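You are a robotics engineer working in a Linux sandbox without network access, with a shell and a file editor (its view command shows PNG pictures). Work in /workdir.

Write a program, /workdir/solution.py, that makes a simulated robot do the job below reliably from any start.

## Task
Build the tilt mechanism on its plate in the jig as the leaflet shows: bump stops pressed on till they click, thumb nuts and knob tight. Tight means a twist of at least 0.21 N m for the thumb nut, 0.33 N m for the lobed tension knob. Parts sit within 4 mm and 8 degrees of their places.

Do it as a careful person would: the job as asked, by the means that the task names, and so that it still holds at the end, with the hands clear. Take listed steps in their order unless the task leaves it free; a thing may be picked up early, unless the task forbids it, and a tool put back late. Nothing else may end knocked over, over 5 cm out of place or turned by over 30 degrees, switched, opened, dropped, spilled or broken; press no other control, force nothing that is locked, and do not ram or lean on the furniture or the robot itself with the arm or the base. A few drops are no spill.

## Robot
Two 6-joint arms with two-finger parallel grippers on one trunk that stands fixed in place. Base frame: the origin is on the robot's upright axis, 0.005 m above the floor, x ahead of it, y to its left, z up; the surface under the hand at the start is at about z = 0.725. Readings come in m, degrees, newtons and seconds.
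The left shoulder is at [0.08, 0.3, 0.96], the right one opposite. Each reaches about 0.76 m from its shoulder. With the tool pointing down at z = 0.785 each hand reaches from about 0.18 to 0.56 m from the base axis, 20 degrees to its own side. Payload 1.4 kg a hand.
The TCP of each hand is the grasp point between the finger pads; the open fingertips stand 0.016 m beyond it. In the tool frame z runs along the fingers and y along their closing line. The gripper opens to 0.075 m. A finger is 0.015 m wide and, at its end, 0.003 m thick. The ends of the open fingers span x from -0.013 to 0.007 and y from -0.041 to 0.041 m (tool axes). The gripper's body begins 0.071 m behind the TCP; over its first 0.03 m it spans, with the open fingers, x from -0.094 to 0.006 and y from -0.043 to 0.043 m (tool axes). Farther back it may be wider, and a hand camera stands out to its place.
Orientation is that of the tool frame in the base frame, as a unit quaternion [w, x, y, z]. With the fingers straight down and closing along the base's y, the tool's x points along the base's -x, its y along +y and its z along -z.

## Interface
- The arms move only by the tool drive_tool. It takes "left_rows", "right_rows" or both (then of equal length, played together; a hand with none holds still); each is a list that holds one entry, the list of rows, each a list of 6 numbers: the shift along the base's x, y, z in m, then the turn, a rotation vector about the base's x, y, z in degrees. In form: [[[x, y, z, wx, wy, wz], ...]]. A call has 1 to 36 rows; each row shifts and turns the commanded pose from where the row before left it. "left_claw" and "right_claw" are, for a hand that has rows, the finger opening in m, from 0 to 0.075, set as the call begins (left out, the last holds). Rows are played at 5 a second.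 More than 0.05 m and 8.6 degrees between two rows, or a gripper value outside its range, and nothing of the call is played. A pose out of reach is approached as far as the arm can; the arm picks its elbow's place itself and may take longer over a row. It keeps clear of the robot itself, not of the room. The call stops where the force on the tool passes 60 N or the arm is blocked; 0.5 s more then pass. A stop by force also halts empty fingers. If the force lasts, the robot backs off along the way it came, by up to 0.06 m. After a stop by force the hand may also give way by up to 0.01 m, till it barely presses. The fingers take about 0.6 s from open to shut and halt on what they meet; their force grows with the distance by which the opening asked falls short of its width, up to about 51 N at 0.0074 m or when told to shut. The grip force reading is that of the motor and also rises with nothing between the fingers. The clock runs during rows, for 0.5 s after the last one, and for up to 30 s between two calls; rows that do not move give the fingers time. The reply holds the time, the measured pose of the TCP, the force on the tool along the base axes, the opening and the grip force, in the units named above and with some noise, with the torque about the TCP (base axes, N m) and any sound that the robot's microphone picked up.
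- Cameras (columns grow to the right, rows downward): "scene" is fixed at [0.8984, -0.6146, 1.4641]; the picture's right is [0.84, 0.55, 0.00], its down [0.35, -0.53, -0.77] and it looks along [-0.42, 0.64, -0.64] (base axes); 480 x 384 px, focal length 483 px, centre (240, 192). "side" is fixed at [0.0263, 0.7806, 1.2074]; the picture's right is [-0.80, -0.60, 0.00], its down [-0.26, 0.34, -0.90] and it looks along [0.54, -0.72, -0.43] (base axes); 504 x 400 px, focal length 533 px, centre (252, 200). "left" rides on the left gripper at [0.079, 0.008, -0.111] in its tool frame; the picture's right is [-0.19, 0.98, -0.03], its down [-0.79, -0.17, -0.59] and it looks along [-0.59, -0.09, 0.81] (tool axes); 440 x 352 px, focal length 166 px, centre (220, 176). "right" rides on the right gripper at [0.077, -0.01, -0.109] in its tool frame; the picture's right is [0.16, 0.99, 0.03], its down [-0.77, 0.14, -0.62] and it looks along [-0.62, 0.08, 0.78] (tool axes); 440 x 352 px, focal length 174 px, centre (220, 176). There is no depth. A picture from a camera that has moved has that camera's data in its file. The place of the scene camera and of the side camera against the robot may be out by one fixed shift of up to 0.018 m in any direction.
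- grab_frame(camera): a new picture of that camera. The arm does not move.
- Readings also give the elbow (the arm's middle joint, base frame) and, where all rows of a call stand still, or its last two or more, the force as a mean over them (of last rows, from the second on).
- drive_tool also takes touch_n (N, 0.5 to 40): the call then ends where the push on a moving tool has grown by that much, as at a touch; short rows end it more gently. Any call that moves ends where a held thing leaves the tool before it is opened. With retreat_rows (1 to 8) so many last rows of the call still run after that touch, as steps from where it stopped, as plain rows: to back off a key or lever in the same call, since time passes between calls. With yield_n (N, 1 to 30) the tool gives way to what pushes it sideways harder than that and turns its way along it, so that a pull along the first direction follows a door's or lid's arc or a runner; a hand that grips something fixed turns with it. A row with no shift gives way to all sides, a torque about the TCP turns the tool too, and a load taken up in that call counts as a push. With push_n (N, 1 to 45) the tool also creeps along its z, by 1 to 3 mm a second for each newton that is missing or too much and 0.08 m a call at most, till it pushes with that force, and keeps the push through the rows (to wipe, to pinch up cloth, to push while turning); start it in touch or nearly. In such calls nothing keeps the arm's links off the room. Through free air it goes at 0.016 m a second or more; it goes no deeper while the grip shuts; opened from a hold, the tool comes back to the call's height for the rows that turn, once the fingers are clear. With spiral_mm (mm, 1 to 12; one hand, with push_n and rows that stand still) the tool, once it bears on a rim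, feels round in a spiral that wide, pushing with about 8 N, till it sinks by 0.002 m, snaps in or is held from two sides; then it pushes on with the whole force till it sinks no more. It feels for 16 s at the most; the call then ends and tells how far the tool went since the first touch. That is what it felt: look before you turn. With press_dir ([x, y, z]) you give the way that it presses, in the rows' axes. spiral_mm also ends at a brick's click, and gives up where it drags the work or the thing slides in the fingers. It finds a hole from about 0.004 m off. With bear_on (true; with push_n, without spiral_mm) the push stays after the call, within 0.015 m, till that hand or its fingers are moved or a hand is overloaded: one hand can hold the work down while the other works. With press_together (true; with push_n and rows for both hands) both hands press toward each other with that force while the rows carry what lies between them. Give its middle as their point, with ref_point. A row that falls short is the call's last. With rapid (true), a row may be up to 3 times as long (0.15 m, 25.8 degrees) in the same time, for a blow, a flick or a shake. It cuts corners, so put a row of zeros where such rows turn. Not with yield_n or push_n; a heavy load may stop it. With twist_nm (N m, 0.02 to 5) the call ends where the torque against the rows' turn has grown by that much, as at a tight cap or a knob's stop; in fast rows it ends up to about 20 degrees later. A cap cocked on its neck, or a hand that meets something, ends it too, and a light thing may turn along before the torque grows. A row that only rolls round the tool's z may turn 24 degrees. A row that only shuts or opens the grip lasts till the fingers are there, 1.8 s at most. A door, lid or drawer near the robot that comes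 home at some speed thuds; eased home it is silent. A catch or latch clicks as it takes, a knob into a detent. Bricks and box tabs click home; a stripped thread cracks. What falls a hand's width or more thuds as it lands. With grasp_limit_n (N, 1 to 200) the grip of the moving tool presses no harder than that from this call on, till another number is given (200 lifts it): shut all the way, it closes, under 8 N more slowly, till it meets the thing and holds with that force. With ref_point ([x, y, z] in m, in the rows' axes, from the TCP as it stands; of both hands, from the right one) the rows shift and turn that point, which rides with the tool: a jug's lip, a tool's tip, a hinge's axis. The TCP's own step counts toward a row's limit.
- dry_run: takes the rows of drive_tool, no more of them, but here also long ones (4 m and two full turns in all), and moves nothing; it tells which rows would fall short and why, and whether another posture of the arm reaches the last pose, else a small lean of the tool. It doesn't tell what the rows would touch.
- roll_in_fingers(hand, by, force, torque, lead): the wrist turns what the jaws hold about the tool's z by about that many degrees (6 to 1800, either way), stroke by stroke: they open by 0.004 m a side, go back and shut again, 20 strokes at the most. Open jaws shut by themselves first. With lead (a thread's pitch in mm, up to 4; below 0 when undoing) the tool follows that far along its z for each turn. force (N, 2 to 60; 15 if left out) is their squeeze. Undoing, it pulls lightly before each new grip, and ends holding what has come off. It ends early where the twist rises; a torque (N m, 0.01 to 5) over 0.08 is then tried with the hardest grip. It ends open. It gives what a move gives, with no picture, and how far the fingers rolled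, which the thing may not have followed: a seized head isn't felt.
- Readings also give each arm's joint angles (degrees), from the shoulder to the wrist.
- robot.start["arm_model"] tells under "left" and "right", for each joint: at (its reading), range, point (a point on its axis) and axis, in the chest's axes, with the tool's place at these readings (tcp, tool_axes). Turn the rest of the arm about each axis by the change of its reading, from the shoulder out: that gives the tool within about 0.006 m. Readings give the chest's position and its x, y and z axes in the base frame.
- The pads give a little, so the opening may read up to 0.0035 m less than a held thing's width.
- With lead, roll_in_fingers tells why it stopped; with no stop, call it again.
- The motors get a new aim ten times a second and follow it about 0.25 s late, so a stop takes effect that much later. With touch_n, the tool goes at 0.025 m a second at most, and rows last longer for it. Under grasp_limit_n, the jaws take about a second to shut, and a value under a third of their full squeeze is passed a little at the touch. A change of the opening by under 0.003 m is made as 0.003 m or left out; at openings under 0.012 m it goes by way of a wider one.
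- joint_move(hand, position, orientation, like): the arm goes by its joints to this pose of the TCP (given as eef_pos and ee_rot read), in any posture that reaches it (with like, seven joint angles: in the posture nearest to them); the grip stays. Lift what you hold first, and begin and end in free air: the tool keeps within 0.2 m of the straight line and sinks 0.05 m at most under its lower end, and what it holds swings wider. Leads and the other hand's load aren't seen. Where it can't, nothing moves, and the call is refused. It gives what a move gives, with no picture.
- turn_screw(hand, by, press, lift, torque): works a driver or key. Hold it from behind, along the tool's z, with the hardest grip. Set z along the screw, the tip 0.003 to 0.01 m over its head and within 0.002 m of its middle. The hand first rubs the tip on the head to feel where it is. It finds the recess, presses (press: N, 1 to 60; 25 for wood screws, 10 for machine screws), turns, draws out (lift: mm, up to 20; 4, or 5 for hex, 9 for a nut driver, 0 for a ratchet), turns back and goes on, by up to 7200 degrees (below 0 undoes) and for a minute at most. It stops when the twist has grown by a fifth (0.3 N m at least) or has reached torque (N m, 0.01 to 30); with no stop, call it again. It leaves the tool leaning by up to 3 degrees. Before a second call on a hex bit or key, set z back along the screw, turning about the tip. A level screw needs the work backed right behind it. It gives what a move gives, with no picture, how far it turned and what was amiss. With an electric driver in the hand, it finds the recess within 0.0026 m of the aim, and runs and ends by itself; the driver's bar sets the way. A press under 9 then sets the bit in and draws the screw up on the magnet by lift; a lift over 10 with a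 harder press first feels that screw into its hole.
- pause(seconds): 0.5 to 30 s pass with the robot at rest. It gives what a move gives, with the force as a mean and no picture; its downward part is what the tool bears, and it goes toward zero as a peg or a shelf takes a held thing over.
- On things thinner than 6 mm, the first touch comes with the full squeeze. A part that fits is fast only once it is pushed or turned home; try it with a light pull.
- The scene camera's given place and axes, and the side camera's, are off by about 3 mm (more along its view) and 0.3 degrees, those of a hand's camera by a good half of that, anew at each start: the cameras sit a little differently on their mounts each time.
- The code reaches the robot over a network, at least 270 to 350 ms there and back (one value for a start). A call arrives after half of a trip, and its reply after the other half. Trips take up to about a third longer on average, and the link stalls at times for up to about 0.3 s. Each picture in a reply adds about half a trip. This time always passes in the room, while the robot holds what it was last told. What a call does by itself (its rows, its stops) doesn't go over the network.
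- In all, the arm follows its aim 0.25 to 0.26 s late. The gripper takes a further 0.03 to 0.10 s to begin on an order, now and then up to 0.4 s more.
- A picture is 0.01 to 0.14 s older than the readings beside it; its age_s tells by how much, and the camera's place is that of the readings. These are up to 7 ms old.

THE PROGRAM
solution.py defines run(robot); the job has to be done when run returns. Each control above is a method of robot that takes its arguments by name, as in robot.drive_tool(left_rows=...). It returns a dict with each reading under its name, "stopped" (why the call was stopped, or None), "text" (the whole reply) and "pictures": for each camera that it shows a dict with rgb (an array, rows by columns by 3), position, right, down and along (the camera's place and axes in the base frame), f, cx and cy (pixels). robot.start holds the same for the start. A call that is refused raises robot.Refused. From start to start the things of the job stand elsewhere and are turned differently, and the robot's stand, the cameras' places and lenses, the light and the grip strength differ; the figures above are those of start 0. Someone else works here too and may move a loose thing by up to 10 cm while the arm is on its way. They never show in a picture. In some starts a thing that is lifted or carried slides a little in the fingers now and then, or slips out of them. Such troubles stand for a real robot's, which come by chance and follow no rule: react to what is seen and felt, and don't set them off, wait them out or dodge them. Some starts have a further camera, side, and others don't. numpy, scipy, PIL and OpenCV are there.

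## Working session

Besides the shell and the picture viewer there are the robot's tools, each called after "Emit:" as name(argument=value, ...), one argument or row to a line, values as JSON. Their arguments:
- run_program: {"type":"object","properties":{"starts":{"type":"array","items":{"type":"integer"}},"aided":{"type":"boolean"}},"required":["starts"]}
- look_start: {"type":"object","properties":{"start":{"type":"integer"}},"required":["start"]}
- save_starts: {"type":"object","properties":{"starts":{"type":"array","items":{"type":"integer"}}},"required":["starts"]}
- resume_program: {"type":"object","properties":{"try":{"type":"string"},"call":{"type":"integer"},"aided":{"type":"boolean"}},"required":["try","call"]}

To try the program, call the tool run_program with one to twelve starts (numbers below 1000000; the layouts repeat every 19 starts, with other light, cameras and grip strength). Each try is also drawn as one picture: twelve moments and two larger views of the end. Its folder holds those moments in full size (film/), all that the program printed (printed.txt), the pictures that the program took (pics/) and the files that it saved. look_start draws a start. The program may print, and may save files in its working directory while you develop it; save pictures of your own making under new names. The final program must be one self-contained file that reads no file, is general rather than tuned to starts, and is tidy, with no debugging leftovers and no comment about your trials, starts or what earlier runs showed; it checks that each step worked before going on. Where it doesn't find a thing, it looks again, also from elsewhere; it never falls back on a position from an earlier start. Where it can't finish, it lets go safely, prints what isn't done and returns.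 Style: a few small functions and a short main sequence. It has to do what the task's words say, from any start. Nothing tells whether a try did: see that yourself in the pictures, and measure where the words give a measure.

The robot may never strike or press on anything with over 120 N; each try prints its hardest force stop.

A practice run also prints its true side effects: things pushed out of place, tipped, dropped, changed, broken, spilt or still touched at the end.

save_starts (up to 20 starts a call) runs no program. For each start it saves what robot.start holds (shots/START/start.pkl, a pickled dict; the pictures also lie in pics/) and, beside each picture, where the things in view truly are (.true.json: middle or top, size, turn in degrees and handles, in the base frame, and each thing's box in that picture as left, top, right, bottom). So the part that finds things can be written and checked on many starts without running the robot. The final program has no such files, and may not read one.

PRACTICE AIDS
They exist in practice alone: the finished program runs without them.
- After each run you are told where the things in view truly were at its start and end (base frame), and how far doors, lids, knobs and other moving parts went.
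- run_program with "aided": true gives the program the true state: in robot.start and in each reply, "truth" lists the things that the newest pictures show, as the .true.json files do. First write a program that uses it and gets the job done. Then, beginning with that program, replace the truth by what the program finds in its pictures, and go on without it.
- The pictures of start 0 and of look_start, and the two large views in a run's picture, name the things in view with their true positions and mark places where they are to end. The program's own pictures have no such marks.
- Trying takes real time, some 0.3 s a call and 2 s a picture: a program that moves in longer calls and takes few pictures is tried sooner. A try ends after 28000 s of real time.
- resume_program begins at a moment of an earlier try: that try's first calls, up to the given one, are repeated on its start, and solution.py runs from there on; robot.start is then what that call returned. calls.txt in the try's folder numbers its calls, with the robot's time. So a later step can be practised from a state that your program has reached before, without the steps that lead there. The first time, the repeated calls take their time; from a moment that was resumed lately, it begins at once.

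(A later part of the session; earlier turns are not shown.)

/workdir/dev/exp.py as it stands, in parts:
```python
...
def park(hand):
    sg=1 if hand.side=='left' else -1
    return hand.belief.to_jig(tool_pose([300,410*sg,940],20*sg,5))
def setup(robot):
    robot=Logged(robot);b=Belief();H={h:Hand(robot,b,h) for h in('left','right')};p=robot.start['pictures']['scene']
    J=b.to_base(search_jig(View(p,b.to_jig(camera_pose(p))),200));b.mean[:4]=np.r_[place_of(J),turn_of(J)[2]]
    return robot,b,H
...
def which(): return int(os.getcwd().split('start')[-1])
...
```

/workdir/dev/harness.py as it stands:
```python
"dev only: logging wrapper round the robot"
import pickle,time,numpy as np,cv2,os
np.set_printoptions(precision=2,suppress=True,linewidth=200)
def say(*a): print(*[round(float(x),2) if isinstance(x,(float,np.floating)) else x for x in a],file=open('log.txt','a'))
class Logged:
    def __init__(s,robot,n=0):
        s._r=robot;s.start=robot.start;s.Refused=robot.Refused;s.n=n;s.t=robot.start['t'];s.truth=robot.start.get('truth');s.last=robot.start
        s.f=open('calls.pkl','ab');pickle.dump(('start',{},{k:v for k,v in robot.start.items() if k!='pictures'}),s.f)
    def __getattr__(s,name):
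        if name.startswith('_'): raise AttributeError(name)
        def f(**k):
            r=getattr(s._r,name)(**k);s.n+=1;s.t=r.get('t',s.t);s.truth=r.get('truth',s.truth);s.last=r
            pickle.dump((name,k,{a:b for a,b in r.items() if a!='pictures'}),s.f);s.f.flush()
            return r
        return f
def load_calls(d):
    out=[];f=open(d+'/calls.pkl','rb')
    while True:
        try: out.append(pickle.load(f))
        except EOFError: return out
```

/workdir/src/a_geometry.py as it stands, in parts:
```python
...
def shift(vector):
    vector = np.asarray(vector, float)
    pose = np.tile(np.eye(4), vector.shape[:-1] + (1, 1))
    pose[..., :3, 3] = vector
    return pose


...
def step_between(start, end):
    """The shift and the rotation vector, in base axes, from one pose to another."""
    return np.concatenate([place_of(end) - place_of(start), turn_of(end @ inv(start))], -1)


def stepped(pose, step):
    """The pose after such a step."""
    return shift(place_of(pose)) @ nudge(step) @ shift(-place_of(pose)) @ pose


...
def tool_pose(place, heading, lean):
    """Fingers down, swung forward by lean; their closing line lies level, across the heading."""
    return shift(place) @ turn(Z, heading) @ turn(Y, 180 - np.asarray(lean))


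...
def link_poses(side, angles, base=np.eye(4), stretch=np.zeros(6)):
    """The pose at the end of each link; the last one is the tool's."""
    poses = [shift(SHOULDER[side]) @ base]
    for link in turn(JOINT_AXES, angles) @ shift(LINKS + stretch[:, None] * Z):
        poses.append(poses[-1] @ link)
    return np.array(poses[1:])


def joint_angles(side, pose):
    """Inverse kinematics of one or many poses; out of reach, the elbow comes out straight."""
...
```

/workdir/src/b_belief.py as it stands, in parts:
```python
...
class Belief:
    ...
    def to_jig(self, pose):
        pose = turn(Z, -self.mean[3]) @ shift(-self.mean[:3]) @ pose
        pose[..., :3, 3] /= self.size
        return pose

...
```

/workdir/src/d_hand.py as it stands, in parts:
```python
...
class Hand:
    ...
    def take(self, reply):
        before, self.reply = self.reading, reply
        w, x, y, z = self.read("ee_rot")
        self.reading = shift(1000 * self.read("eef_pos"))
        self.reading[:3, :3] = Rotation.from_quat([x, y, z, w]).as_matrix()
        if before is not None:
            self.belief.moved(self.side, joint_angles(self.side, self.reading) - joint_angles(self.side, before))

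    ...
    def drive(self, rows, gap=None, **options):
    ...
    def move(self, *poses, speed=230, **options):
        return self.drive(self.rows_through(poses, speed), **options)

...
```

```bash
cd /workdir && grep -v calib runs/007_start3/log.txt | cut -c1-200 | sed 's/  */ /g'; echo; grep -v calib runs/007_start0/log.txt | cut -c1-260| sed 's/  */ /g'; echo; grep -v calib runs/007_start1/log.txt | cut -c1-300| sed 's/  */ /g'
```

```text
slack 56.65
fine n17 t25.8 at [-29.84 89.4 76.32] [-1.84 1.4 1.32 -0.36 -0.14 -0.09] F [0. 0.8 1.9] M [ 0.06 0.07 -0.01] gap 76.6 gf 0.0 ["left joints allow a turn about the tool's z of: [120.0, -120.0]"
fine n19 t27.3 at [-29.07 89.73 73.31] [-1.07 1.73 -1.69 0.18 0.14 0. ] F [-4.3 1.8 0.2] M [-0.03 0. 0. ] gap 76.6 gf 0.0 ["left joints allow a turn about the tool's z of: [120.0, -120.
fine n21 t28.9 at [-27.49 87.27 76.15] [ 0.51 -0.73 1.15 -0.28 0.11 -0.04] F [ 4.7 -0.3 0.3] M [-0.02 0.05 -0.07] gap 76.6 gf 0.2 ["left joints allow a turn about the tool's z of: [120.0, -120.
fine n23 t30.4 at [-26.87 88.02 75.86] [ 1.13 0.02 0.86 -0.22 -0.02 0.06] F [-0.9 0.1 1.8] M [ 0.01 0.04 -0.02] gap 76.6 gf 0.0 ["left joints allow a turn about the tool's z of: [120.0, -120.
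slack 49.48
fine n26 t33.9 at [-100.53 117.43 40.65] [-0.53 -2.57 0.65 -0.16 0.04 -0.44] F [-7.1 2. 1.9] M [-0.03 -0.05 0. ] gap 76.6 gf 0.1 ["left joints allow a turn about the tool's z of: [120.0, -1
fine n28 t35.5 at [-100.32 120.28 40.37] [-0.32 0.28 0.37 0.27 0.07 0.1 ] F [-0.3 -0.5 -0.7] M [-0.03 -0.01 -0.02] gap 76.6 gf 0.0 ["left joints allow a turn about the tool's z of: [120.0, -1
fine n30 t37.0 at [-99.88 120.48 39.7 ] [ 0.12 0.48 -0.3 -0.17 0.07 -0.05] F [ 1.8 -0.9 0.3] M [0.08 0.02 0.01] gap 76.6 gf 0.2 ["left joints allow a turn about the tool's z of: [120.0, -120.0]"
fine n32 t38.6 at [-99.92 120.61 39.49] [ 0.08 0.61 -0.51 -0.16 0.07 -0.05] F [ 0.8 -0.7 0.2] M [-0.02 0. 0.04] gap 76.6 gf 0.2 ["left joints allow a turn about the tool's z of: [120.0, -120.
slack 57.24
fine n35 t42.1 at [-24.82 89.77 75.68] [ 3.18 1.77 0.68 0.1 -0.1 0.12] F [-1.7 -0.3 1.1] M [0.04 0.05 0.02] gap 76.6 gf 0.1 ["left joints allow a turn about the tool's z of: [120.0, -120.0]"
fine n37 t43.7 at [-30. 89.29 70.97] [-2. 1.29 -4.03 0.33 0.24 0.12] F [ 1.2 -0.4 0. ] M [ 0.02 0.01 -0.02] gap 76.6 gf 0.1 ["left joints allow a turn about the tool's z of: [120.0, -120.
fine n39 t45.2 at [-30.87 87.91 71.19] [-2.87 -0.09 -3.81 -0.06 0.58 -0.03] F [ 0. -0.5 -1. ] M [ 0.06 -0.07 0.01] gap 76.6 gf 0.0 ["left joints allow a turn about the tool's z of: [120.0, -120.
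fine n41 t46.8 at [-28.36 86.83 74.86] [-0.36 -1.17 -0.14 -0.16 0.24 0.03] F [ 0. -0.3 -0.5] M [-0.01 -0.02 0.01] gap 76.6 gf 0.0 ["left joints allow a turn about the tool's z of: [120.0, -120.
slack 63.94
fine n44 t50.1 at [28.59 85.27 83.4 ] [ 0.59 -2.73 8.4 0. -0.7 -0.15] F [ 5.1 -1. 0.7] M [ 0.05 0.09 -0.03] gap 76.6 gf 0.0 ["left joints allow a turn about the tool's z of: [110.0, -120.0]"
fine n46 t51.7 at [27.82 89.11 73.27] [-0.18 1.11 -1.73 0.01 0.29 0.02] F [-1.5 -0.2 0.8] M [0.01 0.04 0.03] gap 76.6 gf 0.2 ["left joints allow a turn about the tool's z of: [110.0, -120.0]"]
fine n48 t53.2 at [28.31 89.03 72.8 ] [ 0.31 1.03 -2.2 0.06 0.14 -0.2 ] F [-8. 2.2 1.4] M [ 0.03 -0.09 -0.07] gap 76.6 gf 0.1 ["left joints allow a turn about the tool's z of: [110.0, -120.0]"
fine n50 t54.8 at [27.21 88.32 72.7 ] [-0.79 0.32 -2.3 0.03 0.27 -0.24] F [ 0.6 0.2 -1.2] M [-0.02 -0.04 -0.01] gap 76.6 gf 0.1 ["left joints allow a turn about the tool's z of: [110.0, -120.0]"
slack 44.57
fine n53 t61.2 at [-196.58 250.56 45.73] [ 3.42 0.56 5.73 0.94 -0.48 -0.16] F [ 3.7 0.3 -0.9] M [-0.04 -0.06 -0.1 ] gap 76.6 gf 0.0 ["left joints allow a turn about the tool's z of: [180.0, -6
fine n55 t62.8 at [-199.99 250.96 39.45] [ 0.01 0.96 -0.55 0.38 0.21 0.07] F [-1.3 -0.7 2.8] M [-0.02 -0.01 0.05] gap 76.6 gf 0.0 ["left joints allow a turn about the tool's z of: [180.0, -6
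fine n57 t64.3 at [-200.66 249.54 38.6 ] [-0.66 -0.46 -1.4 -0.06 0.1 0.07] F [-0.1 0.2 0.2] M [0.04 0.01 0.01] gap 76.6 gf 0.0 ["left joints allow a turn about the tool's z of: [180.0, -60.0
fine n59 t65.8 at [-201.23 249.94 38.91] [-1.23 -0.06 -1.09 -0.12 0.21 0.07] F [ 1.5 -0.8 -0.7] M [0.02 0.01 0.02] gap 76.6 gf 0.0 ["left joints allow a turn about the tool's z of: [180.0, -60.0
hover n63 t74.0 at [-202.27 200.19 17.43] [-2.27 0.19 -0.57 -0.26 0.28 0.06] F [-0.5 0.9 3.4] M [-0.01 0.08 0. ] gap 0.0 gf 43.7 ["left joints allow a turn about the tool's z of: [120.0, -
down n64 t75.5 at [-202.17 199.87 14.24] F [-0.2 0.4 0.2] M [0.02 0.04 0.04] gap 0.0 gf 43.3 ["left joints allow a turn about the tool's z of: [120.0, -130.0]"]
down n65 t76.9 at [-202.03 199.16 11.48] F [0.6 0. 0.3] M [-0.03 0.03 0.02] gap 0.0 gf 43.5 ["left joints allow a turn about the tool's z of: [120.0, -130.0]"]
down n66 t78.4 at [-201.65 199.25 8.89] F [-0.1 0.8 1.1] M [-0.01 0.04 -0.02] gap 0.0 gf 43.0 ["left joints allow a turn about the tool's z of: [120.0, -130.0]"]
down n67 t79.8 at [-202.23 198.73 4.99] F [-0.2 0.1 0.6] M [ 0. 0.02 -0.03] gap 0.0 gf 43.8 ["left joints allow a turn about the tool's z of: [120.0, -130.0]"]
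down n68 t81.2 at [-202.04 198.82 4.48] F [-0.5 0.5 2.9] M [-0.08 -0.05 0.02] gap 0.0 gf 43.3 ["left joints allow a turn about the tool's z of: [120.0, -130.0]"]
down n69 t82.6 at [-201.95 198.82 4.16] F [-1.6 1. 6.2] M [ 0.01 -0.07 0.02] gap 0.0 gf 43.5 ["left joints allow a turn about the tool's z of: [120.0, -130.0]"]
down n70 t84.1 at [-202.05 198.61 3.95] F [-1.2 0.8 7.8] M [-0.03 -0.11 0. ] gap 0.0 gf 44.0 ["left joints allow a turn about the tool's z of: [120.0, -130.0]"]
down n71 t85.5 at [-202.27 198.99 3.54] F [-2.1 0.4 11.7] M [-0.01 -0.11 -0.01] gap 0.0 gf 43.6 ["left joints allow a turn about the tool's z of: [120.0, -130.0]"]
down n72 t86.9 at [-202.07 198.99 3.45] F [-1.9 1.3 13.3] M [ 0.03 -0.13 -0.01] gap 0.0 gf 43.3 ["left joints allow a turn about the tool's z of: [120.0, -130.0]"]
down n73 t88.3 at [-202.16 198.68 3.24] F [-3.1 0.5 15.9] M [-0.05 -0.17 -0.05] gap 0.0 gf 42.9 ["left joints allow a turn about the tool's z of: [120.0, -130.0]"]
seen n74 t88.3 at [-200.99 198.51 3.8 ] F [-3.1 0.5 15.9] M [-0.05 -0.17 -0.05] gap 0.0 gf 42.9 ["left joints allow a turn about the tool's z of: [120.0, -130.0]"]
up n75 t90.3 at [-201.09 198.31 4.17] F [-0.5 1.5 12.6] M [-0.03 -0.02 -0.02] gap 0.0 gf 43.0 ["left joints allow a turn about the tool's z of: [120.0, -130.0]"]
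up n76 t91.8 at [-201.08 198.41 4.54] F [-0.1 -0.2 5.8] M [ 0.04 -0.01 -0.08] gap 0.0 gf 43.1 ["left joints allow a turn about the tool's z of: [120.0, -130.0]"]
up n77 t93.2 at [-201.25 198.2 4.92] F [2.3 0.1 0.7] M [-0.01 0.03 0. ] gap 0.0 gf 43.5 ["left joints allow a turn about the tool's z of: [120.0, -130.0]"]
up n78 t94.6 at [-202.72 198.58 8.75] F [ 1.6 -0.2 -0.7] M [ 0. 0. -0.01] gap 0.0 gf 42.9 ["left joints allow a turn about the tool's z of: [120.0, -130.0]"]
up n79 t96.0 at [-203.65 197.85 14.43] F [ 1. 0.6 -0.9] M [ 0. 0.01 -0.02] gap 0.0 gf 43.5 ["left joints allow a turn about the tool's z of: [120.0, -130.0]"]
touch n80 t97.5 at [-202.46 197.88 9.18] F [ 0.2 0.6 -0.4] M [ 0.04 0. -0.02] gap 0.0 gf 43.6 stopped in row 3 (left hand): the force on the tool changed by as much as was asked; the commande
still n81 t99.0 at [-203. 197.57 9.06] F [ 1.1 0.1 -0.8] M [ 0.01 -0.04 -0.03] gap 0.0 gf 43.4 ["left joints allow a turn about the tool's z of: [120.0, -130.0]"]
up n82 t100.4 at [-205.16 198.11 23.74] F [-0.7 -0.1 -1.2] M [ 0.02 -0.01 -0.01] gap 0.0 gf 43.5 ["left joints allow a turn about the tool's z of: [120.0, -130.0]"]
hover n85 t105.2 at [-103.11 32.81 26.6 ] [-3.11 2.81 -3.4 0.23 0.38 -0.11] F [ 2.4 -1.3 -1. ] M [ 0.01 0.07 -0.02] gap 0.0 gf 43.4 ["left joints allow a turn about the tool's z of: [130.0, 
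down n86 t106.6 at [-102.27 31.36 26.07] F [-0.1 1.1 0.4] M [0.02 0.01 0.01] gap 0.0 gf 42.8 ["left joints allow a turn about the tool's z of: [130.0, -100.0]"]
down n87 t108.1 at [-102.07 31.74 22.85] F [-0.8 1.2 0. ] M [0.03 0.01 0. ] gap 0.0 gf 43.5 ["left joints allow a turn about the tool's z of: [130.0, -100.0]"]
down n88 t109.5 at [-101.04 31.22 20.92] F [-0.1 0.6 -0.1] M [-0.03 0.03 -0.02] gap 0.0 gf 42.8 ["left joints allow a turn about the tool's z of: [130.0, -100.0]"]
down n89 t110.9 at [-101.44 31.5 18.69] F [ 0.1 -0.3 0.9] M [-0.01 0.08 -0.03] gap 0.0 gf 43.2 ["left joints allow a turn about the tool's z of: [130.0, -100.0]"]
down n90 t112.3 at [-101.63 31.16 17.58] F [-1.5 0.8 2.6] M [-0.06 -0.02 -0.02] gap 0.0 gf 43.8 ["left joints allow a turn about the tool's z of: [130.0, -100.0]"]
down n91 t113.8 at [-101.45 31.55 17.4 ] F [-1.2 1.3 3. ] M [0.02 0. 0.02] gap 0.0 gf 43.8 ["left joints allow a turn about the tool's z of: [130.0, -100.0]"]
down n92 t115.2 at [-101.45 31.52 17.31] F [ 0.1 -0.6 4.7] M [0.02 0.01 0. ] gap 0.0 gf 42.6 ["left joints allow a turn about the tool's z of: [130.0, -100.0]"]
down n93 t116.6 at [-101.35 31.51 16.92] F [-0.6 0.4 6. ] M [-0.03 0.01 -0.01] gap 0.0 gf 43.2 ["left joints allow a turn about the tool's z of: [130.0, -100.0]"]
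down n94 t118.0 at [-101.36 31.49 16.72] F [-1.4 1.2 8.5] M [0.04 0.09 0.03] gap 0.0 gf 43.5 ["left joints allow a turn about the tool's z of: [130.0, -100.0]"]
down n95 t119.5 at [-101.65 31.06 16.51] F [-3.2 2.7 10.7] M [0.03 0.04 0.03] gap 0.0 gf 43.0 ["left joints allow a turn about the tool's z of: [130.0, -100.0]"]
seen n96 t119.5 at [-101.63 31.17 17.21] F [-3.2 2.7 10.7] M [0.03 0.04 0.03] gap 0.0 gf 43.0 ["left joints allow a turn about the tool's z of: [130.0, -100.0]"]
up n97 t121.4 at [-101.64 31.05 17.47] F [-4. 2.1 7.6] M [ 0.04 0.09 -0.01] gap 0.0 gf 43.8 ["left joints allow a turn about the tool's z of: [130.0, -100.0]"]
up n98 t122.8 at [-101.74 30.72 17.94] F [-1.7 1.5 4.2] M [ 0.04 0.09 -0.02] gap 0.0 gf 43.6 ["left joints allow a turn about the tool's z of: [130.0, -100.0]"]
up n99 t124.3 at [-101.66 31.01 18.52] F [0.1 0.9 1.1] M [ 0.05 0.06 -0.02] gap 0.0 gf 43.1 ["left joints allow a turn about the tool's z of: [130.0, -100.0]"]
up n100 t125.7 at [-104.66 33.04 18.86] F [ 0.7 0.9 -0.6] M [-0.03 0.03 0.03] gap 0.0 gf 43.1 ["left joints allow a turn about the tool's z of: [130.0, -100.0]"]
up n101 t127.1 at [-104.24 33. 26.55] F [ 0.7 0.1 -2.2] M [0. 0.01 0. ] gap 0.0 gf 43.1 ["left joints allow a turn about the tool's z of: [130.0, -100.0]"]
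touch n102 t128.8 at [-101.61 31.25 20.11] F [ 4.2 -3.5 -2.1] M [0.04 0.07 0. ] gap 0.0 gf 42.8 stopped in row 4 (left hand): the force on the tool changed by as much as was asked; the commanded
still n103 t130.2 at [-102.76 32.43 20.77] F [-1.9 1.2 -1. ] M [ 0.01 -0.01 0. ] gap 0.0 gf 42.9 ["left joints allow a turn about the tool's z of: [130.0, -100.0]"]
up n104 t131.7 at [-103.75 32.12 32.5 ] F [ 0.1 0. -0.4] M [-0.05 -0.01 -0.03] gap 0.0 gf 43.7 ["left joints allow a turn about the tool's z of: [130.0, -100.0]"]

lean 5
pre n19 t28.0 at [-40.92 6.99 72.82] [-9.51 2.99 5.71 0.42 1.13 0.51] F [1.2 0.4 3.7] M [-0.13 -0.16 -0.02] gap 47.9 gf 0.0 ["left joints allow a turn about the tool's z of: [150.0, -90.0]"]
at n21 t30.6 at [-37.91 4.98 72.08] [-10.41 0.98 49.79 -0.14 2.02 -1.54] F [ 2.4 -0.2 16.9] M [-0.48 -0.62 -0.02] gap 47.5 gf 0.1 ["left joints allow a turn about the tool's z of: [150.0, -90.0]"]
at n22 t32.4 at [ -2.8 -11.15 35.68] [ 24.7 -15.15 13.4 -3.27 -4.19 0.01] F [-4.5 2. 17.9] M [-0.7 -0.77 -0.15] gap 47.2 gf 0.2 ["left joints allow a turn about the tool's z of: [150.0, -90.0]"]
shut n23 t34.7 at [ 2.27 -4.54 25.35] F [-2.2 1.9 14.7] M [ 0.15 0.24 -0.14] gap 2.5 gf 50.6 ["left joints allow a turn about the tool's z of: [150.0, -90.0]"]
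pull n25 t37.0 at [-4.93 -3.41 22.89] F [ 5.8 0.1 15.2] M [ 0.12 0.22 -0.16] gap 2.5 gf 51.4 ["left joints allow a turn about the tool's z of: [150.0, -90.0]"]
180 [-24.06 21.6 2.29 -0.03 -0.65 -0.16] [546.26 25.35 726.48 0.51 1. ]
pull n27 t39.5 at [-33.55 18.8 23.44] F [ 5.8 -0.7 13.6] M [ 0.11 0.17 -0.21] gap 2.5 gf 51.2 ["left joints allow a turn about the tool's z of: [150.0, -90.0]"]
181 [ 3.53 -0.26 1.97 0.01 -0.51 -0.09] [543.23 23.69 726.67 0.39 1. ]
pull n29 t42.0 at [-34.01 19.01 23.62] F [ 5.3 1.7 13.3] M [ 0.08 0.1 -0.22] gap 2.5 gf 51.6 ["left joints allow a turn about the tool's z of: [150.0, -80.0]"]
178 [ 1.82 -0.18 1.76 -0.07 -0.64 0.04] [542.48 21.48 726.81 0.18 1. ]
pull n31 t44.4 at [-35.02 18.68 24.07] F [ 7.1 3.6 12. ] M [ 0.18 0.02 -0.25] gap 2.5 gf 51.2 ["left joints allow a turn about the tool's z of: [150.0, -80.0]"]
157 [ 0.6 0.37 1.39 -0.01 -0.48 0.19] [542.44 18.45 726.72 -0.2 1. ]
pull n33 t46.9 at [-47.67 15.89 23.91] F [ 5.6 1.9 11.6] M [ 0.27 -0.22 -0.18] gap 2.5 gf 50.9 ["left joints allow a turn about the tool's z of: [150.0, -80.0]"]
136 [11.01 7.01 1.97 -0.02 -0.42 -1.14] [532.63 12.43 726.33 0.76 1. ]
pull n35 t49.3 at [-57.73 14.76 25.13] F [ 8.3 -1.2 10.6] M [ 0.34 -0.06 0.06] gap 2.5 gf 50.9 ["left joints allow a turn about the tool's z of: [160.0, -80.0]"]
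126 [20.92 11.14 1.35 -0.08 -0.27 -2.16] [513.63 6.01 726. 2.88 1. ]
[513.63 6.01 726. 2.88 1. ]

hover n18 t30.6 at [-100.9 241.38 89.55] [-0.9 1.38 -0.45 -0.01 0.19 0.02] F [ 0. 0.1 -2.7] M [ 0.03 -0.09 -0.04] gap 0.0 gf 37.0 ["left joints allow a turn about the tool's z of: [120.0, -100.0]"]
touch n21 t32.3 at [-100.7 241.04 89.02] F [ 0.4 0.6 -1. ] M [-0.03 -0.01 -0.03] gap 0.0 gf 36.8 stopped in row 2 (left hand): the force on the tool changed by as much as was asked; the commanded pose now lies on the row's line, as far along as the tool got ["left joints allow a turn about the
cam [-243.46 260.2 61.39]
```

```bash
cd /workdir && python - <<'E'
import sys;sys.path.insert(0,'dev')
from harness import *
C=load_calls('runs/007_start0')
for i,(n,k,r) in enumerate(C):
    if i>=17 and n=='drive_tool': print(i,np.sum(k['left_rows'][0],0)*[1e3,1e3,1e3,1,1,1],np.array(r['left_eef_pos'])*1e3,r['left_force'],r['stopped'])
print(C[22][2]['text'])
E
ls runs/007_start0/pics | head -50 | tr '\n' ' '
```

```text
18 [ -2.03  -3.66 -91.35   1.     2.34   1.21] [507.8  71.9 811.4] [1.2, 0.4, 3.7] None
20 [ 15.1   -2.79 -49.98  -0.31  -1.24  -0.49] [512.6  71.6 809.4] [2.4, -0.2, 16.9] None
22 [ 11.84  -0.94 -49.07   0.18  -1.99   1.62] [550.   56.6 775.6] [-4.5, 2.0, 17.9] None
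23 [0. 0. 0. 0. 0. 0.] [554.8  63.3 765.4] [-2.2, 1.9, 14.7] None
25 [-20.   0.   0.   0.   0.   0.] [546.9  63.4 764. ] [5.8, 0.1, 15.2] None
27 [-20.   0.   0.   0.   0.   0.] [542.2  63.3 763.6] [5.8, -0.7, 13.6] None
29 [-20.   0.   0.   0.   0.   0.] [538.6  63.  763.7] [5.3, 1.7, 13.3] None
31 [-20.   0.   0.   0.   0.   0.] [536.3  62.  763.9] [7.1, 3.6, 12.0] None
33 [-20.   0.   0.   0.   0.   0.] [523.8  56.8 763.8] [5.6, 1.9, 11.6] None
35 [-20.   0.   0.   0.   0.   0.] [503.8  48.5 764.1] [8.3, -1.2, 10.6] None
37 [0. 0. 0. 0. 0. 0.] [499.   46.  763.7] [5.3, -0.6, 11.5] None
38 [-20.   0. 100.   0.   0.   0.] [397.9  67.4 805.7] [3.6, -2.8, -1.1] None
40 [-99.2  362.32 140.29   1.66   2.    18.71] [294.5 430.  946.4] [1.0, -1.6, 0.9] None
t: 32.4
left_eef_pos: [0.55, 0.0566, 0.7756]
left_ee_rot: [0.113, -0.016, 0.992, -0.045]
left_force: [-4.5, 2.0, 17.9]
left_ft_torque: [-0.7, -0.77, -0.15]
left_gripper_width: 0.0472
left_grip_force: 0.2
left_joint angles: [24.6, 75.3, 0.0, 30.3, 60.5, 90.9, 26.4]
left_elbow: [0.3101, 0.1849, 1.027]
right_eef_pos: [0.2998, -0.4111, 0.9389]
right_ee_rot: [0.042, 0.17, 0.984, -0.01]
right_force: [1.9, 0.5, 1.4]
right_ft_torque: [0.0, 0.06, 0.05]
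right_gripper_width: 0.0749
right_grip_force: 0.1
right_joint angles: [-24.2, 4.1, 0.0, 109.1, 62.0, 89.9, -4.6]
right_elbow: [0.0949, -0.3161, 1.2231]
left joints allow a turn about the tool's z of: [150.0, -90.0]
chest position: [-0.0004, 0.0, 0.96]
chest axes: [[1.0, 0.0, 0.0003], [0.0, 1.0, -0.0001], [-0.0003, 0.0001, 1.0]]
000_left.json 000_left.png 000_right.json 000_right.png 000_scene.json 000_scene.png 000_side.json 000_side.png 003_left.json 003_left.png 006_left.json 006_left.png 008_left.json 008_left.png 011_left.json 011_left.png 013_left.json 013_left.png 016_left.json 016_left.png 018_left.json 018_left.png 021_left.json 021_left.png 023_left.json 023_left.png 025_left.json 025_left.png 029_scene.json 029_scene.png 031_left.json 031_left.png 033_left.json 033_left.png 036_left.json 036_left.png 038_left.json 038_left.png 040_left.json 040_left.png 043_left.json 043_left.png 047_left.json 047_left.png 
```

View /workdir/runs/007_start0/film.png

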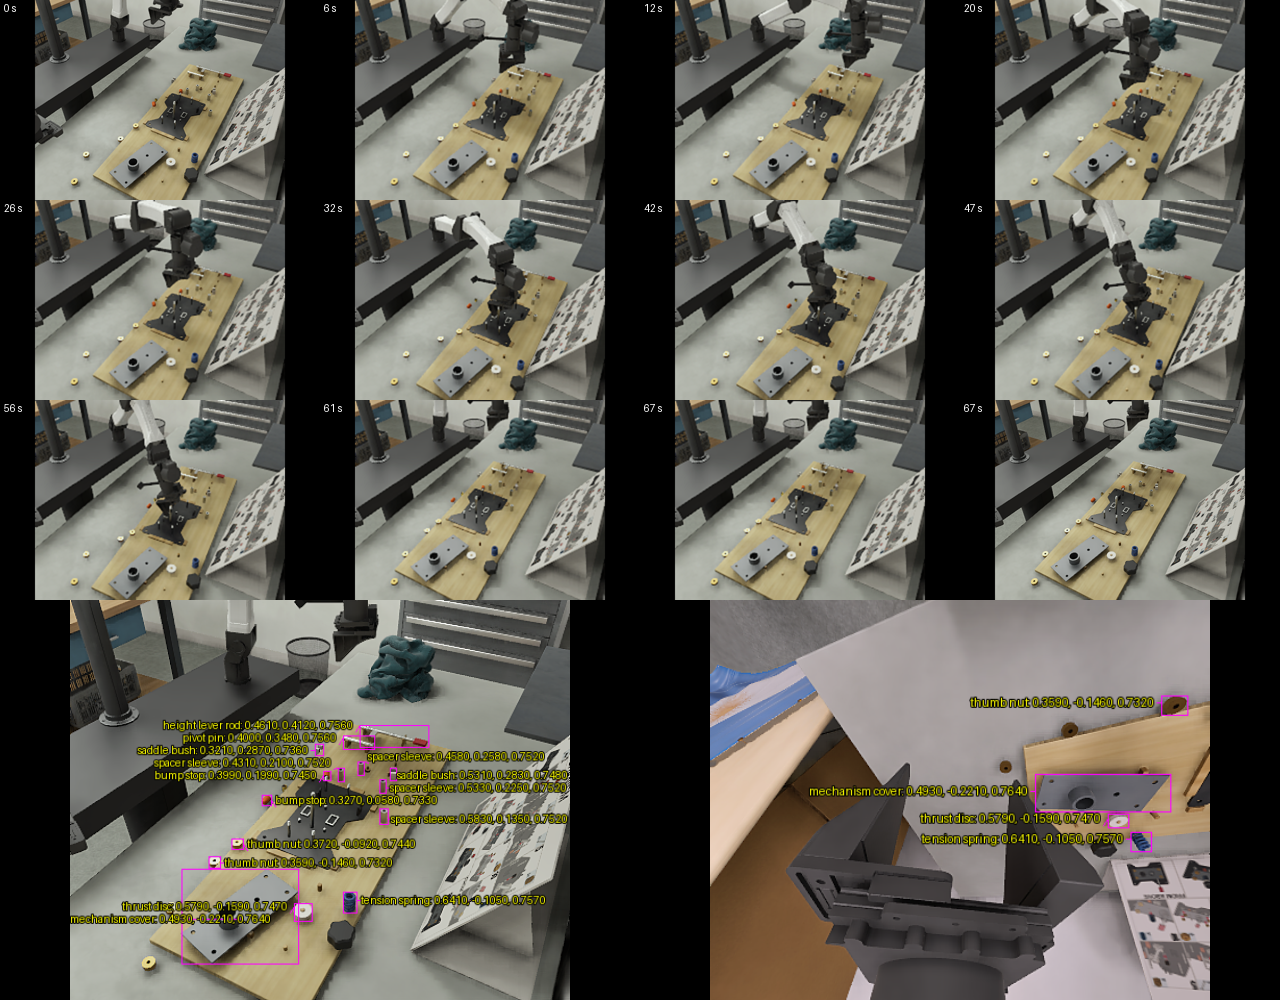

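```bash
cd /workdir && cat > tmp/t6.py <<'E'
import sys;sys.path[:0]=['/workdir/src','/workdir/dev']
from d_hand import *
from harness import *
def rd(r,h):
    T=shift(np.array(r[h+'_eef_pos'])*1e3);T[:3,:3]=Rotation.from_quat(r[h+'_ee_rot'],scalar_first=True).as_matrix();return T
def jac(h,q):
    T=link_poses(h,q)[-1];return np.array([step_between(T,link_poses(h,q+d*1e-4)[-1])/1e-4 for d in np.eye(6)]).T
if __name__=='__main__':
  for run,lo,hi in(('007_start3',3,80),('007_start0',17,40)):
    C=load_calls('runs/'+run);h='left';cmd=rd(C[0][2],h);q0=joint_angles(h,cmd)
    for i,(n,k,r) in enumerate(C):
        if n!='drive_tool' or h+'_rows' not in k: continue
        for row in k[h+'_rows'][0]: cmd=stepped(cmd,np.array(row)*[1e3,1e3,1e3,1,1,1])
        q=joint_angles(h,rd(r,h));J=jac(h,q);tau=-J.T@np.r_[np.array(r[h+'_force'])*180/np.pi/1e3,r[h+'_ft_torque']]
        if lo<=i<hi: print(i,'dq',q-q0,'lag',joint_angles(h,cmd)-q,'tau',tau)
        q0=q
E
OMP_NUM_THREADS=1 python tmp/t6.py | sed 's/  */ /g'
```

```text
4 dq [ -8.37 6.97 -2.28 0.3 1.63 -35.62] lag [-0.18 -0.09 0.19 0.02 -0.01 -0.08] tau [-0.16 0.65 2.27 1.92 -0.02 0.16]
6 dq [ 16.77 -10.47 24.46 -13.47 -0.41 69.97] lag [-0. -0.46 0.34 -0.54 -0.11 0.13] tau [-0.13 -0.59 -1.35 -0.88 -0.03 0.17]
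8 dq [ -7.26 25.13 -51.26 14.62 -0.56 -34.88] lag [-0.04 -0.09 0.6 -0.2 0.01 -0.4 ] tau [-0.74 -1.98 -3.53 -3.19 0.23 -0.17]
10 dq [-28.13 -5.71 8.31 3.51 3.26 28.06] lag [-0.22 0.51 -0.25 0.11 0.14 0.08] tau [ 0.38 -0.91 -1.28 -0.91 -0.14 0.12]
12 dq [ 1.43 0.38 0.73 -0.54 -4.26 -62.39] lag [ 0.18 -0.1 -0.37 0.32 -0.36 -0.18] tau [ 0.44 -0.2 -0.66 -0.66 -0.14 -0.1 ]
14 dq [ 5.66 -21.1 34.12 -9.22 1.36 33.5 ] lag [ 0.34 -0.23 0.39 -0.3 0.28 0.28] tau [ 0.14 0.21 1.48 1.28 -0.08 0.08]
16 dq [ 1.27 9.82 1.2 -31.13 2.37 4.38] lag [ 0.14 0.53 -0.52 0.21 0. 0.03] tau [-0.33 0.71 0.32 -0.07 0.13 -0.04]
18 dq [-0.2 0.76 -0.67 0.34 -0.45 -0.02] lag [ 0.14 0.52 -0.9 0.41 0.08 -0.12] tau [ 0. -0.61 -1.58 -1.1 -0.03 0.02]
20 dq [-0.1 0.03 -0.75 0.51 0.4 -0.15] lag [ 0.13 0.5 -0.55 0.09 -0.24 -0.11] tau [-0.65 0.76 1.6 1.05 0.2 -0.13]
22 dq [ 0.11 0.02 0.09 -0.2 -0.11 0.01] lag [-0.03 0.44 -0.27 -0.04 -0.44 -0.11] tau [ 0.14 0.63 0.14 -0.17 -0.07 0. ]
24 dq [-0.19 0. 0.44 -0.6 -0.55 -0.09] lag [ 0.03 0.39 -0.44 0.43 -0.09 -0.01] tau [-0.19 0.54 0.55 0.25 0.06 0.01]
25 dq [-0.03 0.94 6.37 8.05 -0.58 0.65] lag [ 0.23 0.34 -0.18 0.22 -0.25 -0.12] tau [ 0.35 -0.61 -2.39 -1.77 -0.16 0.05]
27 dq [ 0.31 0.04 0.03 0.13 -0.43 -0.26] lag [ 0.25 0.33 -0.08 -0.03 0.01 0.03] tau [ 0.24 -0.25 -0.15 0.01 -0.12 0.01]
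29 dq [ 0.22 -0. 0.12 -0.3 0.46 0.31] lag [ 0.09 0.32 -0.1 0.02 -0.21 -0.14] tau [0.05 0.44 0.78 0.44 0.04 0.01]
31 dq [ 0.01 0.02 0.02 -0.04 0. 0.01] lag [-0.07 0.27 -0.14 0.1 -0.42 -0.33] tau [ 0.09 0.27 0.43 0.25 -0.07 0.05]
33 dq [-0.15 0.04 -0.43 0.57 -0.46 -0.46] lag [-0.07 0.19 0.23 -0.38 -0.15 -0.06] tau [ 0.07 0.62 1.37 0.88 -0.03 -0.03]
34 dq [ 0.03 -0.7 -7.02 -7.59 1.3 0.07] lag [-0.23 -0.19 1.02 -0.75 -0.12 -0.29] tau [ 0.41 0.21 -0.27 -0.37 -0.14 0.06]
36 dq [-0.43 -0.2 1.36 -0.83 -0.19 -0.28] lag [-0.1 -0.34 0.42 -0.28 0.13 -0.22] tau [-0.03 0.18 0.43 0.29 0.02 -0.03]
38 dq [ 0.04 0.03 -0.2 0.31 0.5 -0.04] lag [-0.11 -0.57 0.02 -0.14 -0.11 -0.12] tau [ 0.2 -0.37 -0.16 0.05 0.01 -0. ]
40 dq [ 0.01 -0.08 -0.68 0.4 -0.07 -0.07] lag [-0.08 -0.74 0.28 -0.41 -0.28 0.05] tau [ 0.12 -0.18 -0.07 0.03 -0.04 0.02]
42 dq [-0.06 -0.37 0.43 -0.69 -0.47 0.04] lag [ 0.04 -0.52 0.12 0.01 -0. 0.18] tau [-0.03 0.56 1.22 0.79 -0.01 0.01]
43 dq [ 2.53 2.48 -3.26 -9.34 1.92 2.02] lag [ 0.29 0.47 0.22 -0.43 0.31 0.23] tau [-0.42 0.97 1.84 1.13 0.15 -0.08]
45 dq [ 0.52 1.24 -0.06 -0.22 0.41 0.14] lag [ 0.12 0.23 0.32 -0.58 0.18 0.16] tau [ 0.34 0.15 -0.25 -0.28 -0.12 0.07]
47 dq [-0.02 0.06 0.04 -0.22 0.04 0.22] lag [-0. -0.09 0.43 -0.53 0.02 -0.12] tau [ 0.44 -0.49 -2.32 -1.71 -0.14 -0.03]
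49 dq [-0.18 -0.11 0.14 0.06 0.06 -0.08] lag [ 0.04 -0.31 0.38 -0.54 -0.19 -0.35] tau [-0.19 -0.47 -0.16 0.06 0.07 -0.03]
51 dq [-0.01 0.03 -0.22 0.3 -0.08 -0.35] lag [ 0. -0.58 0.57 -0.84 -0.29 -0.22] tau [-0.52 -0.76 -0.71 -0.31 0.16 -0.03]
52 dq [ 24.21 -22.94 43.97 8.33 -4.91 -59.4 ] lag [ 0.01 0.35 0.23 -0.23 -0.02 -0.3 ] tau [-0.03 0.5 1.5 0.97 -0.01 0.03]
54 dq [ 0.47 1.18 0.49 -0.88 0.5 0.21] lag [ 0.04 0.15 0.36 -0.37 0.36 -0.18] tau [ 0.15 0.43 -0.18 -0.39 -0.22 0.02]
56 dq [ 0. 0.02 0.31 -0.41 0.46 -0. ] lag [ 0.08 -0.05 0.23 -0.11 0.29 -0.06] tau [-0.06 0.03 -0.01 -0.03 0.07 0. ]
58 dq [ 0.12 -0.04 -0.01 0.16 0.05 0.12] lag [ 0. -0.23 0.09 -0.01 0.19 -0.07] tau [ 0.17 0.09 0.5 0.35 -0.11 0.09]
60 dq [-0.16 -0.14 0.09 -0.21 0.01 -0.01] lag [ 0.08 -0.26 -0.15 0.3 0.09 -0.07] tau [ 0.24 -0.29 -0.07 0.12 -0.1 0.08]
61 dq [-18.97 7.44 -6.64 -1.13 0.51 60.51] lag [-0.34 0.09 0.47 -0.22 -0.1 -0.05] tau [-0.06 0.43 -0.04 -0.32 0.04 0.05]
63 dq [-0.44 0.22 1.15 -0.8 0.04 0.04] lag [-0.48 0.18 0.09 -0.13 -0.41 -0.13] tau [-0.2 0.62 0.01 -0.39 0.09 -0.02]
64 dq [-0.05 0.59 0.04 -0.63 -0. -0.05] lag [-0.43 0.14 0.13 -0.13 -0.41 -0.08] tau [-0.13 -0.06 -0.15 -0.12 0.07 0.03]
65 dq [-0.21 0.54 -0.01 -0.52 -0.12 0.01] lag [-0.22 0.15 0.21 -0.23 -0.29 -0.09] tau [-0.06 0.18 0.27 0.11 -0.01 0.01]
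66 dq [ 0.09 0.34 0.22 -0.8 0.1 0.09] lag [-0.3 0.37 0.05 -0.06 -0.39 -0.17] tau [-0.18 0.17 -0.05 -0.15 0.11 -0.05]
67 dq [-0.11 0.73 0.07 -0.69 0.01 -0.11] lag [-0.19 0.21 0.03 0.01 -0.4 -0.06] tau [ 0.02 0.08 -0.05 -0.1 0. -0.03]
68 dq [ 0.03 0.12 -0.04 -0.08 0. 0.03] lag [-0.22 0.66 0.12 -0.53 -0.4 -0.09] tau [-0.12 0.65 0.11 -0.2 -0.01 0.01]
69 dq [ 0. -0.01 0.11 -0.21 -0.01 -0. ] lag [-0.22 1.24 0.05 -0.93 -0.39 -0.09] tau [-0.17 1.2 -0.07 -0.63 0.12 0.01]
70 dq [-0.04 0.03 0.02 -0.05 -0. -0.04] lag [-0.18 1.79 0.07 -1.49 -0.39 -0.05] tau [-0.13 1.74 0.34 -0.54 0.07 -0.01]
71 dq [ 0.06 0.04 0.09 -0.12 0. 0.06] lag [-0.24 2.34 0.01 -1.98 -0.39 -0.11] tau [ 0.05 2.52 0.4 -0.9 -0.01 0.02]
72 dq [-0.04 0.3 -0.44 0.49 -0.09 -0.03] lag [-0.2 2.63 0.47 -3.08 -0.3 -0.08] tau [-0.2 2.92 0.55 -0.98 0.19 -0.02]
73 dq [-0.06 0.03 0.01 -0.05 -0. -0.06] lag [-0.14 3.18 0.46 -3.63 -0.3 -0.02] tau [ 0.13 3.41 0.45 -1.27 -0.06 -0.01]
75 dq [-0.05 0.01 -0.15 0.25 0.01 0.07] lag [-0.1 1.99 0.59 -2.68 -0.31 -0.08] tau [-0.33 2.95 0.97 -0.73 0.2 -0.06]
76 dq [ 0.02 -0.07 -0.03 0.09 0. 0.02] lag [-0.12 0.9 0.56 -1.55 -0.31 -0.11] tau [ 0.14 1.42 0.59 -0.27 0. -0.06]
77 dq [-0.04 -0.08 0.01 0.07 -0. -0.04] lag [-0.08 -0.17 0.46 -0.39 -0.31 -0.07] tau [-0.18 0.63 1.03 0.47 0.1 -0.04]
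78 dq [ 0.01 -0.9 0.29 0.61 0. 0.01] lag [-0.09 -0.39 0.05 0.24 -0.31 -0.08] tau [-0.05 0.18 0.63 0.42 0.03 -0.03]
79 dq [-0.16 -1.12 0.03 1.09 -0. -0.16] lag [ 0.07 -0.37 -0.13 0.41 -0.31 0.08] tau [-0.2 -0.06 0.25 0.23 0.14 -0.06]
18 dq [ -0.49 -1.78 23.74 -17.86 -0.17 -2.02] lag [-0.17 11.57 -1.04 -9.65 -0.11 -1.23] tau [-0.43 2.12 1.34 0.4 0.04 -0.02]
20 dq [ 0.34 3.61 -6.55 3.45 0.91 2. ] lag [ -0.19 20.68 -9.14 -12.45 -1.16 -2.4 ] tau [-0.44 9.33 5.41 1.14 -0.31 0.05]
22 dq [ 0.24 6.72 -5.58 -8.2 -0.25 -1.3 ] lag [ -0.27 25.94 -17.24 -4.22 -2.13 -2.39] tau [ 0.27 9.51 4.61 0.15 -0.66 -0.07]
23 dq [ 0.41 0.78 0.69 -1.65 -1.46 -0.1 ] lag [ -0.68 25.16 -17.94 -2.57 -0.67 -2.28] tau [-0.28 6.94 3. -0.65 -0.05 -0.2 ]
25 dq [ -0.69 -8.11 16.75 -10.9 -1.3 -0.69] lag [ -0.91 22.07 -10.97 -4.13 0.48 -2.5 ] tau [-1.26 8.7 5.51 1.49 0.27 -0.12]
27 dq [-0.61 -4.91 10.18 -7.88 -1.41 -0.76] lag [-1.28 20.29 -6.6 -4.06 1.73 -2.71] tau [-0.83 7.92 5.4 1.71 0.21 -0.14]
29 dq [-0.72 -4.28 9.05 -7.99 -1.83 -0.7 ] lag [-1.61 19.94 -5.26 -1.77 3.39 -3.04] tau [-1.85 7.5 5.06 1.57 0.59 -0.24]
31 dq [-0.7 -3.08 6.84 -6.82 -1.73 -0.73] lag [-2.04 19.34 -3.58 0.28 4.94 -3.43] tau [-3.15 6.97 5.07 1.83 1.15 -0.39]
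33 dq [-1.51 -3.33 7.23 -5.81 -1.54 -1.59] lag [-1.75 19.58 -3.42 1.87 6.28 -3.03] tau [-2.06 6.7 4.94 1.9 1.01 -0.32]
35 dq [-1.7 -3.12 6.18 -3.43 -0.03 -2.73] lag [-1.36 20.03 -2.99 1.46 6.1 -1.6 ] tau [-1.61 6.6 5.84 2.53 0.88 0.02]
37 dq [-0.01 -0.24 0.38 0.35 1.47 -0.28] lag [-1.35 20.27 -3.37 1.1 4.63 -1.32] tau [-1.29 6.27 4.85 1.75 0.98 -0. ]
38 dq [ -2.75 -10.85 5.53 22.8 3.82 -2.22] lag [ -0.01 12.4 1.33 -13.11 0.59 -0.5 ] tau [0.05 0.34 1.46 1.17 0.03 0.18]
```

```bash
cd /workdir && cat > solution.py <<'E'
import sys;sys.path.insert(0,'/workdir/dev')
from exp import *
def run(robot):
    robot,b,H=setup(robot);L,R=H['left'],H['right'];k=which();rng=np.random.default_rng(k)
    R.move(park(R));T=tool_pose([400,80,880],-30,0);L.move(b.to_jig(T),gap=20)
    qc=joint_angles('left',L.reading);fk=lambda q:link_poses('left',q)[-1]
    def go(*qs):
        nonlocal qc
        P=np.array([fk(qc)]+[fk(q) for q in qs]);L.drive(step_between(P[:-1],P[1:])*[1e-3,1e-3,1e-3,1,1,1]);qc=qs[-1]
        return joint_angles('left',L.reading)
    q0=qc.copy();T0=fk(q0)
    if k==2:
        for i in range(4): L.take(robot.pause(seconds=1));say('pause',joint_angles('left',L.reading)-q0)
        for sg,n in((1,8),(-1,16),(1,8)):
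            for i in range(n): q=go(qc+.12*sg);say('step %.2f'%(qc-q0)[0],q-q0)
        for sg,n in((1,4),(-1,8),(1,4)):
            for i in range(n): q=go(*[qc+.06*sg*j for j in range(1,6)]);say('ramp %.2f'%(qc-q0)[0],q-q0)
    sg=np.array([1,1,-1,1,1,1])
    for name,seq in (('plain',[0]),('side',[-1.2,-.8,-.4,0]),('sideslow',[-1.2,-1,-.8,-.6,-.4,-.25,-.1,0]),('dither',[.8,-.65,.5,-.4,.3,-.2,.1,0]),('dither2',[.7,.7,-.5,-.5,.3,.3,-.15,-.15,0])):
        if k==2: break
        E=[]
        for i in range(9):
            t=q0+rng.normal(0,.3,6);q=go(*[t+a*sg for a in seq]);E.append(np.r_[q-t,step_between(fk(t),L.reading)[:3]])
        say(name,'mean',np.mean(E,0),'sd',np.std(E,0))
    if k!=2:
        for n in (2,6):
            E=[]
            for i in range(8):
                t=fk(q0+rng.normal(0,.3,6));go(joint_angles('left',shift([0,0,12])@t));q=go(*[joint_angles('left',shift([0,0,12-12*j/n])@t) for j in range(1,n+1)]);E.append(np.r_[q-qc,step_between(t,L.reading)[:3]])
            say('descend',n,'mean',np.mean(E,0),'sd',np.std(E,0))
E
python - <<'E'
import sys;sys.path.insert(0,'/workdir/dev')
from harness import *
C=load_calls('/workdir/runs/007_start0')
for i in (14,16,17): 
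    n,k,r=C[i];print(i,n,len(k.get('left_rows',[[]])[0]),np.sum(k.get('left_rows',[[[0]]])[0],0),r.get('left_eef_pos'),r['stopped'],r.get('left_force'))
C=load_calls('/workdir/runs/007_start3');print(C[80][2]['stopped'])
E
```

```text
14 drive_tool 6 [ -0.08   0.1    0.     2.5    3.19 -28.06] [0.4051, 0.187, 0.8841] None [-6.5, 1.7, -0.9]
16 drive_tool 14 [ 0.11 -0.12 -0.08 -2.45 -4.18 22.08] [0.5178, 0.073, 0.8993] None [-2.4, 1.7, 0.3]
17 grab_frame 0 [0] None None None
stopped in row 3 (left hand): the force on the tool changed by as much as was asked; the commanded pose now lies on the row's line, as far along as the tool got
```

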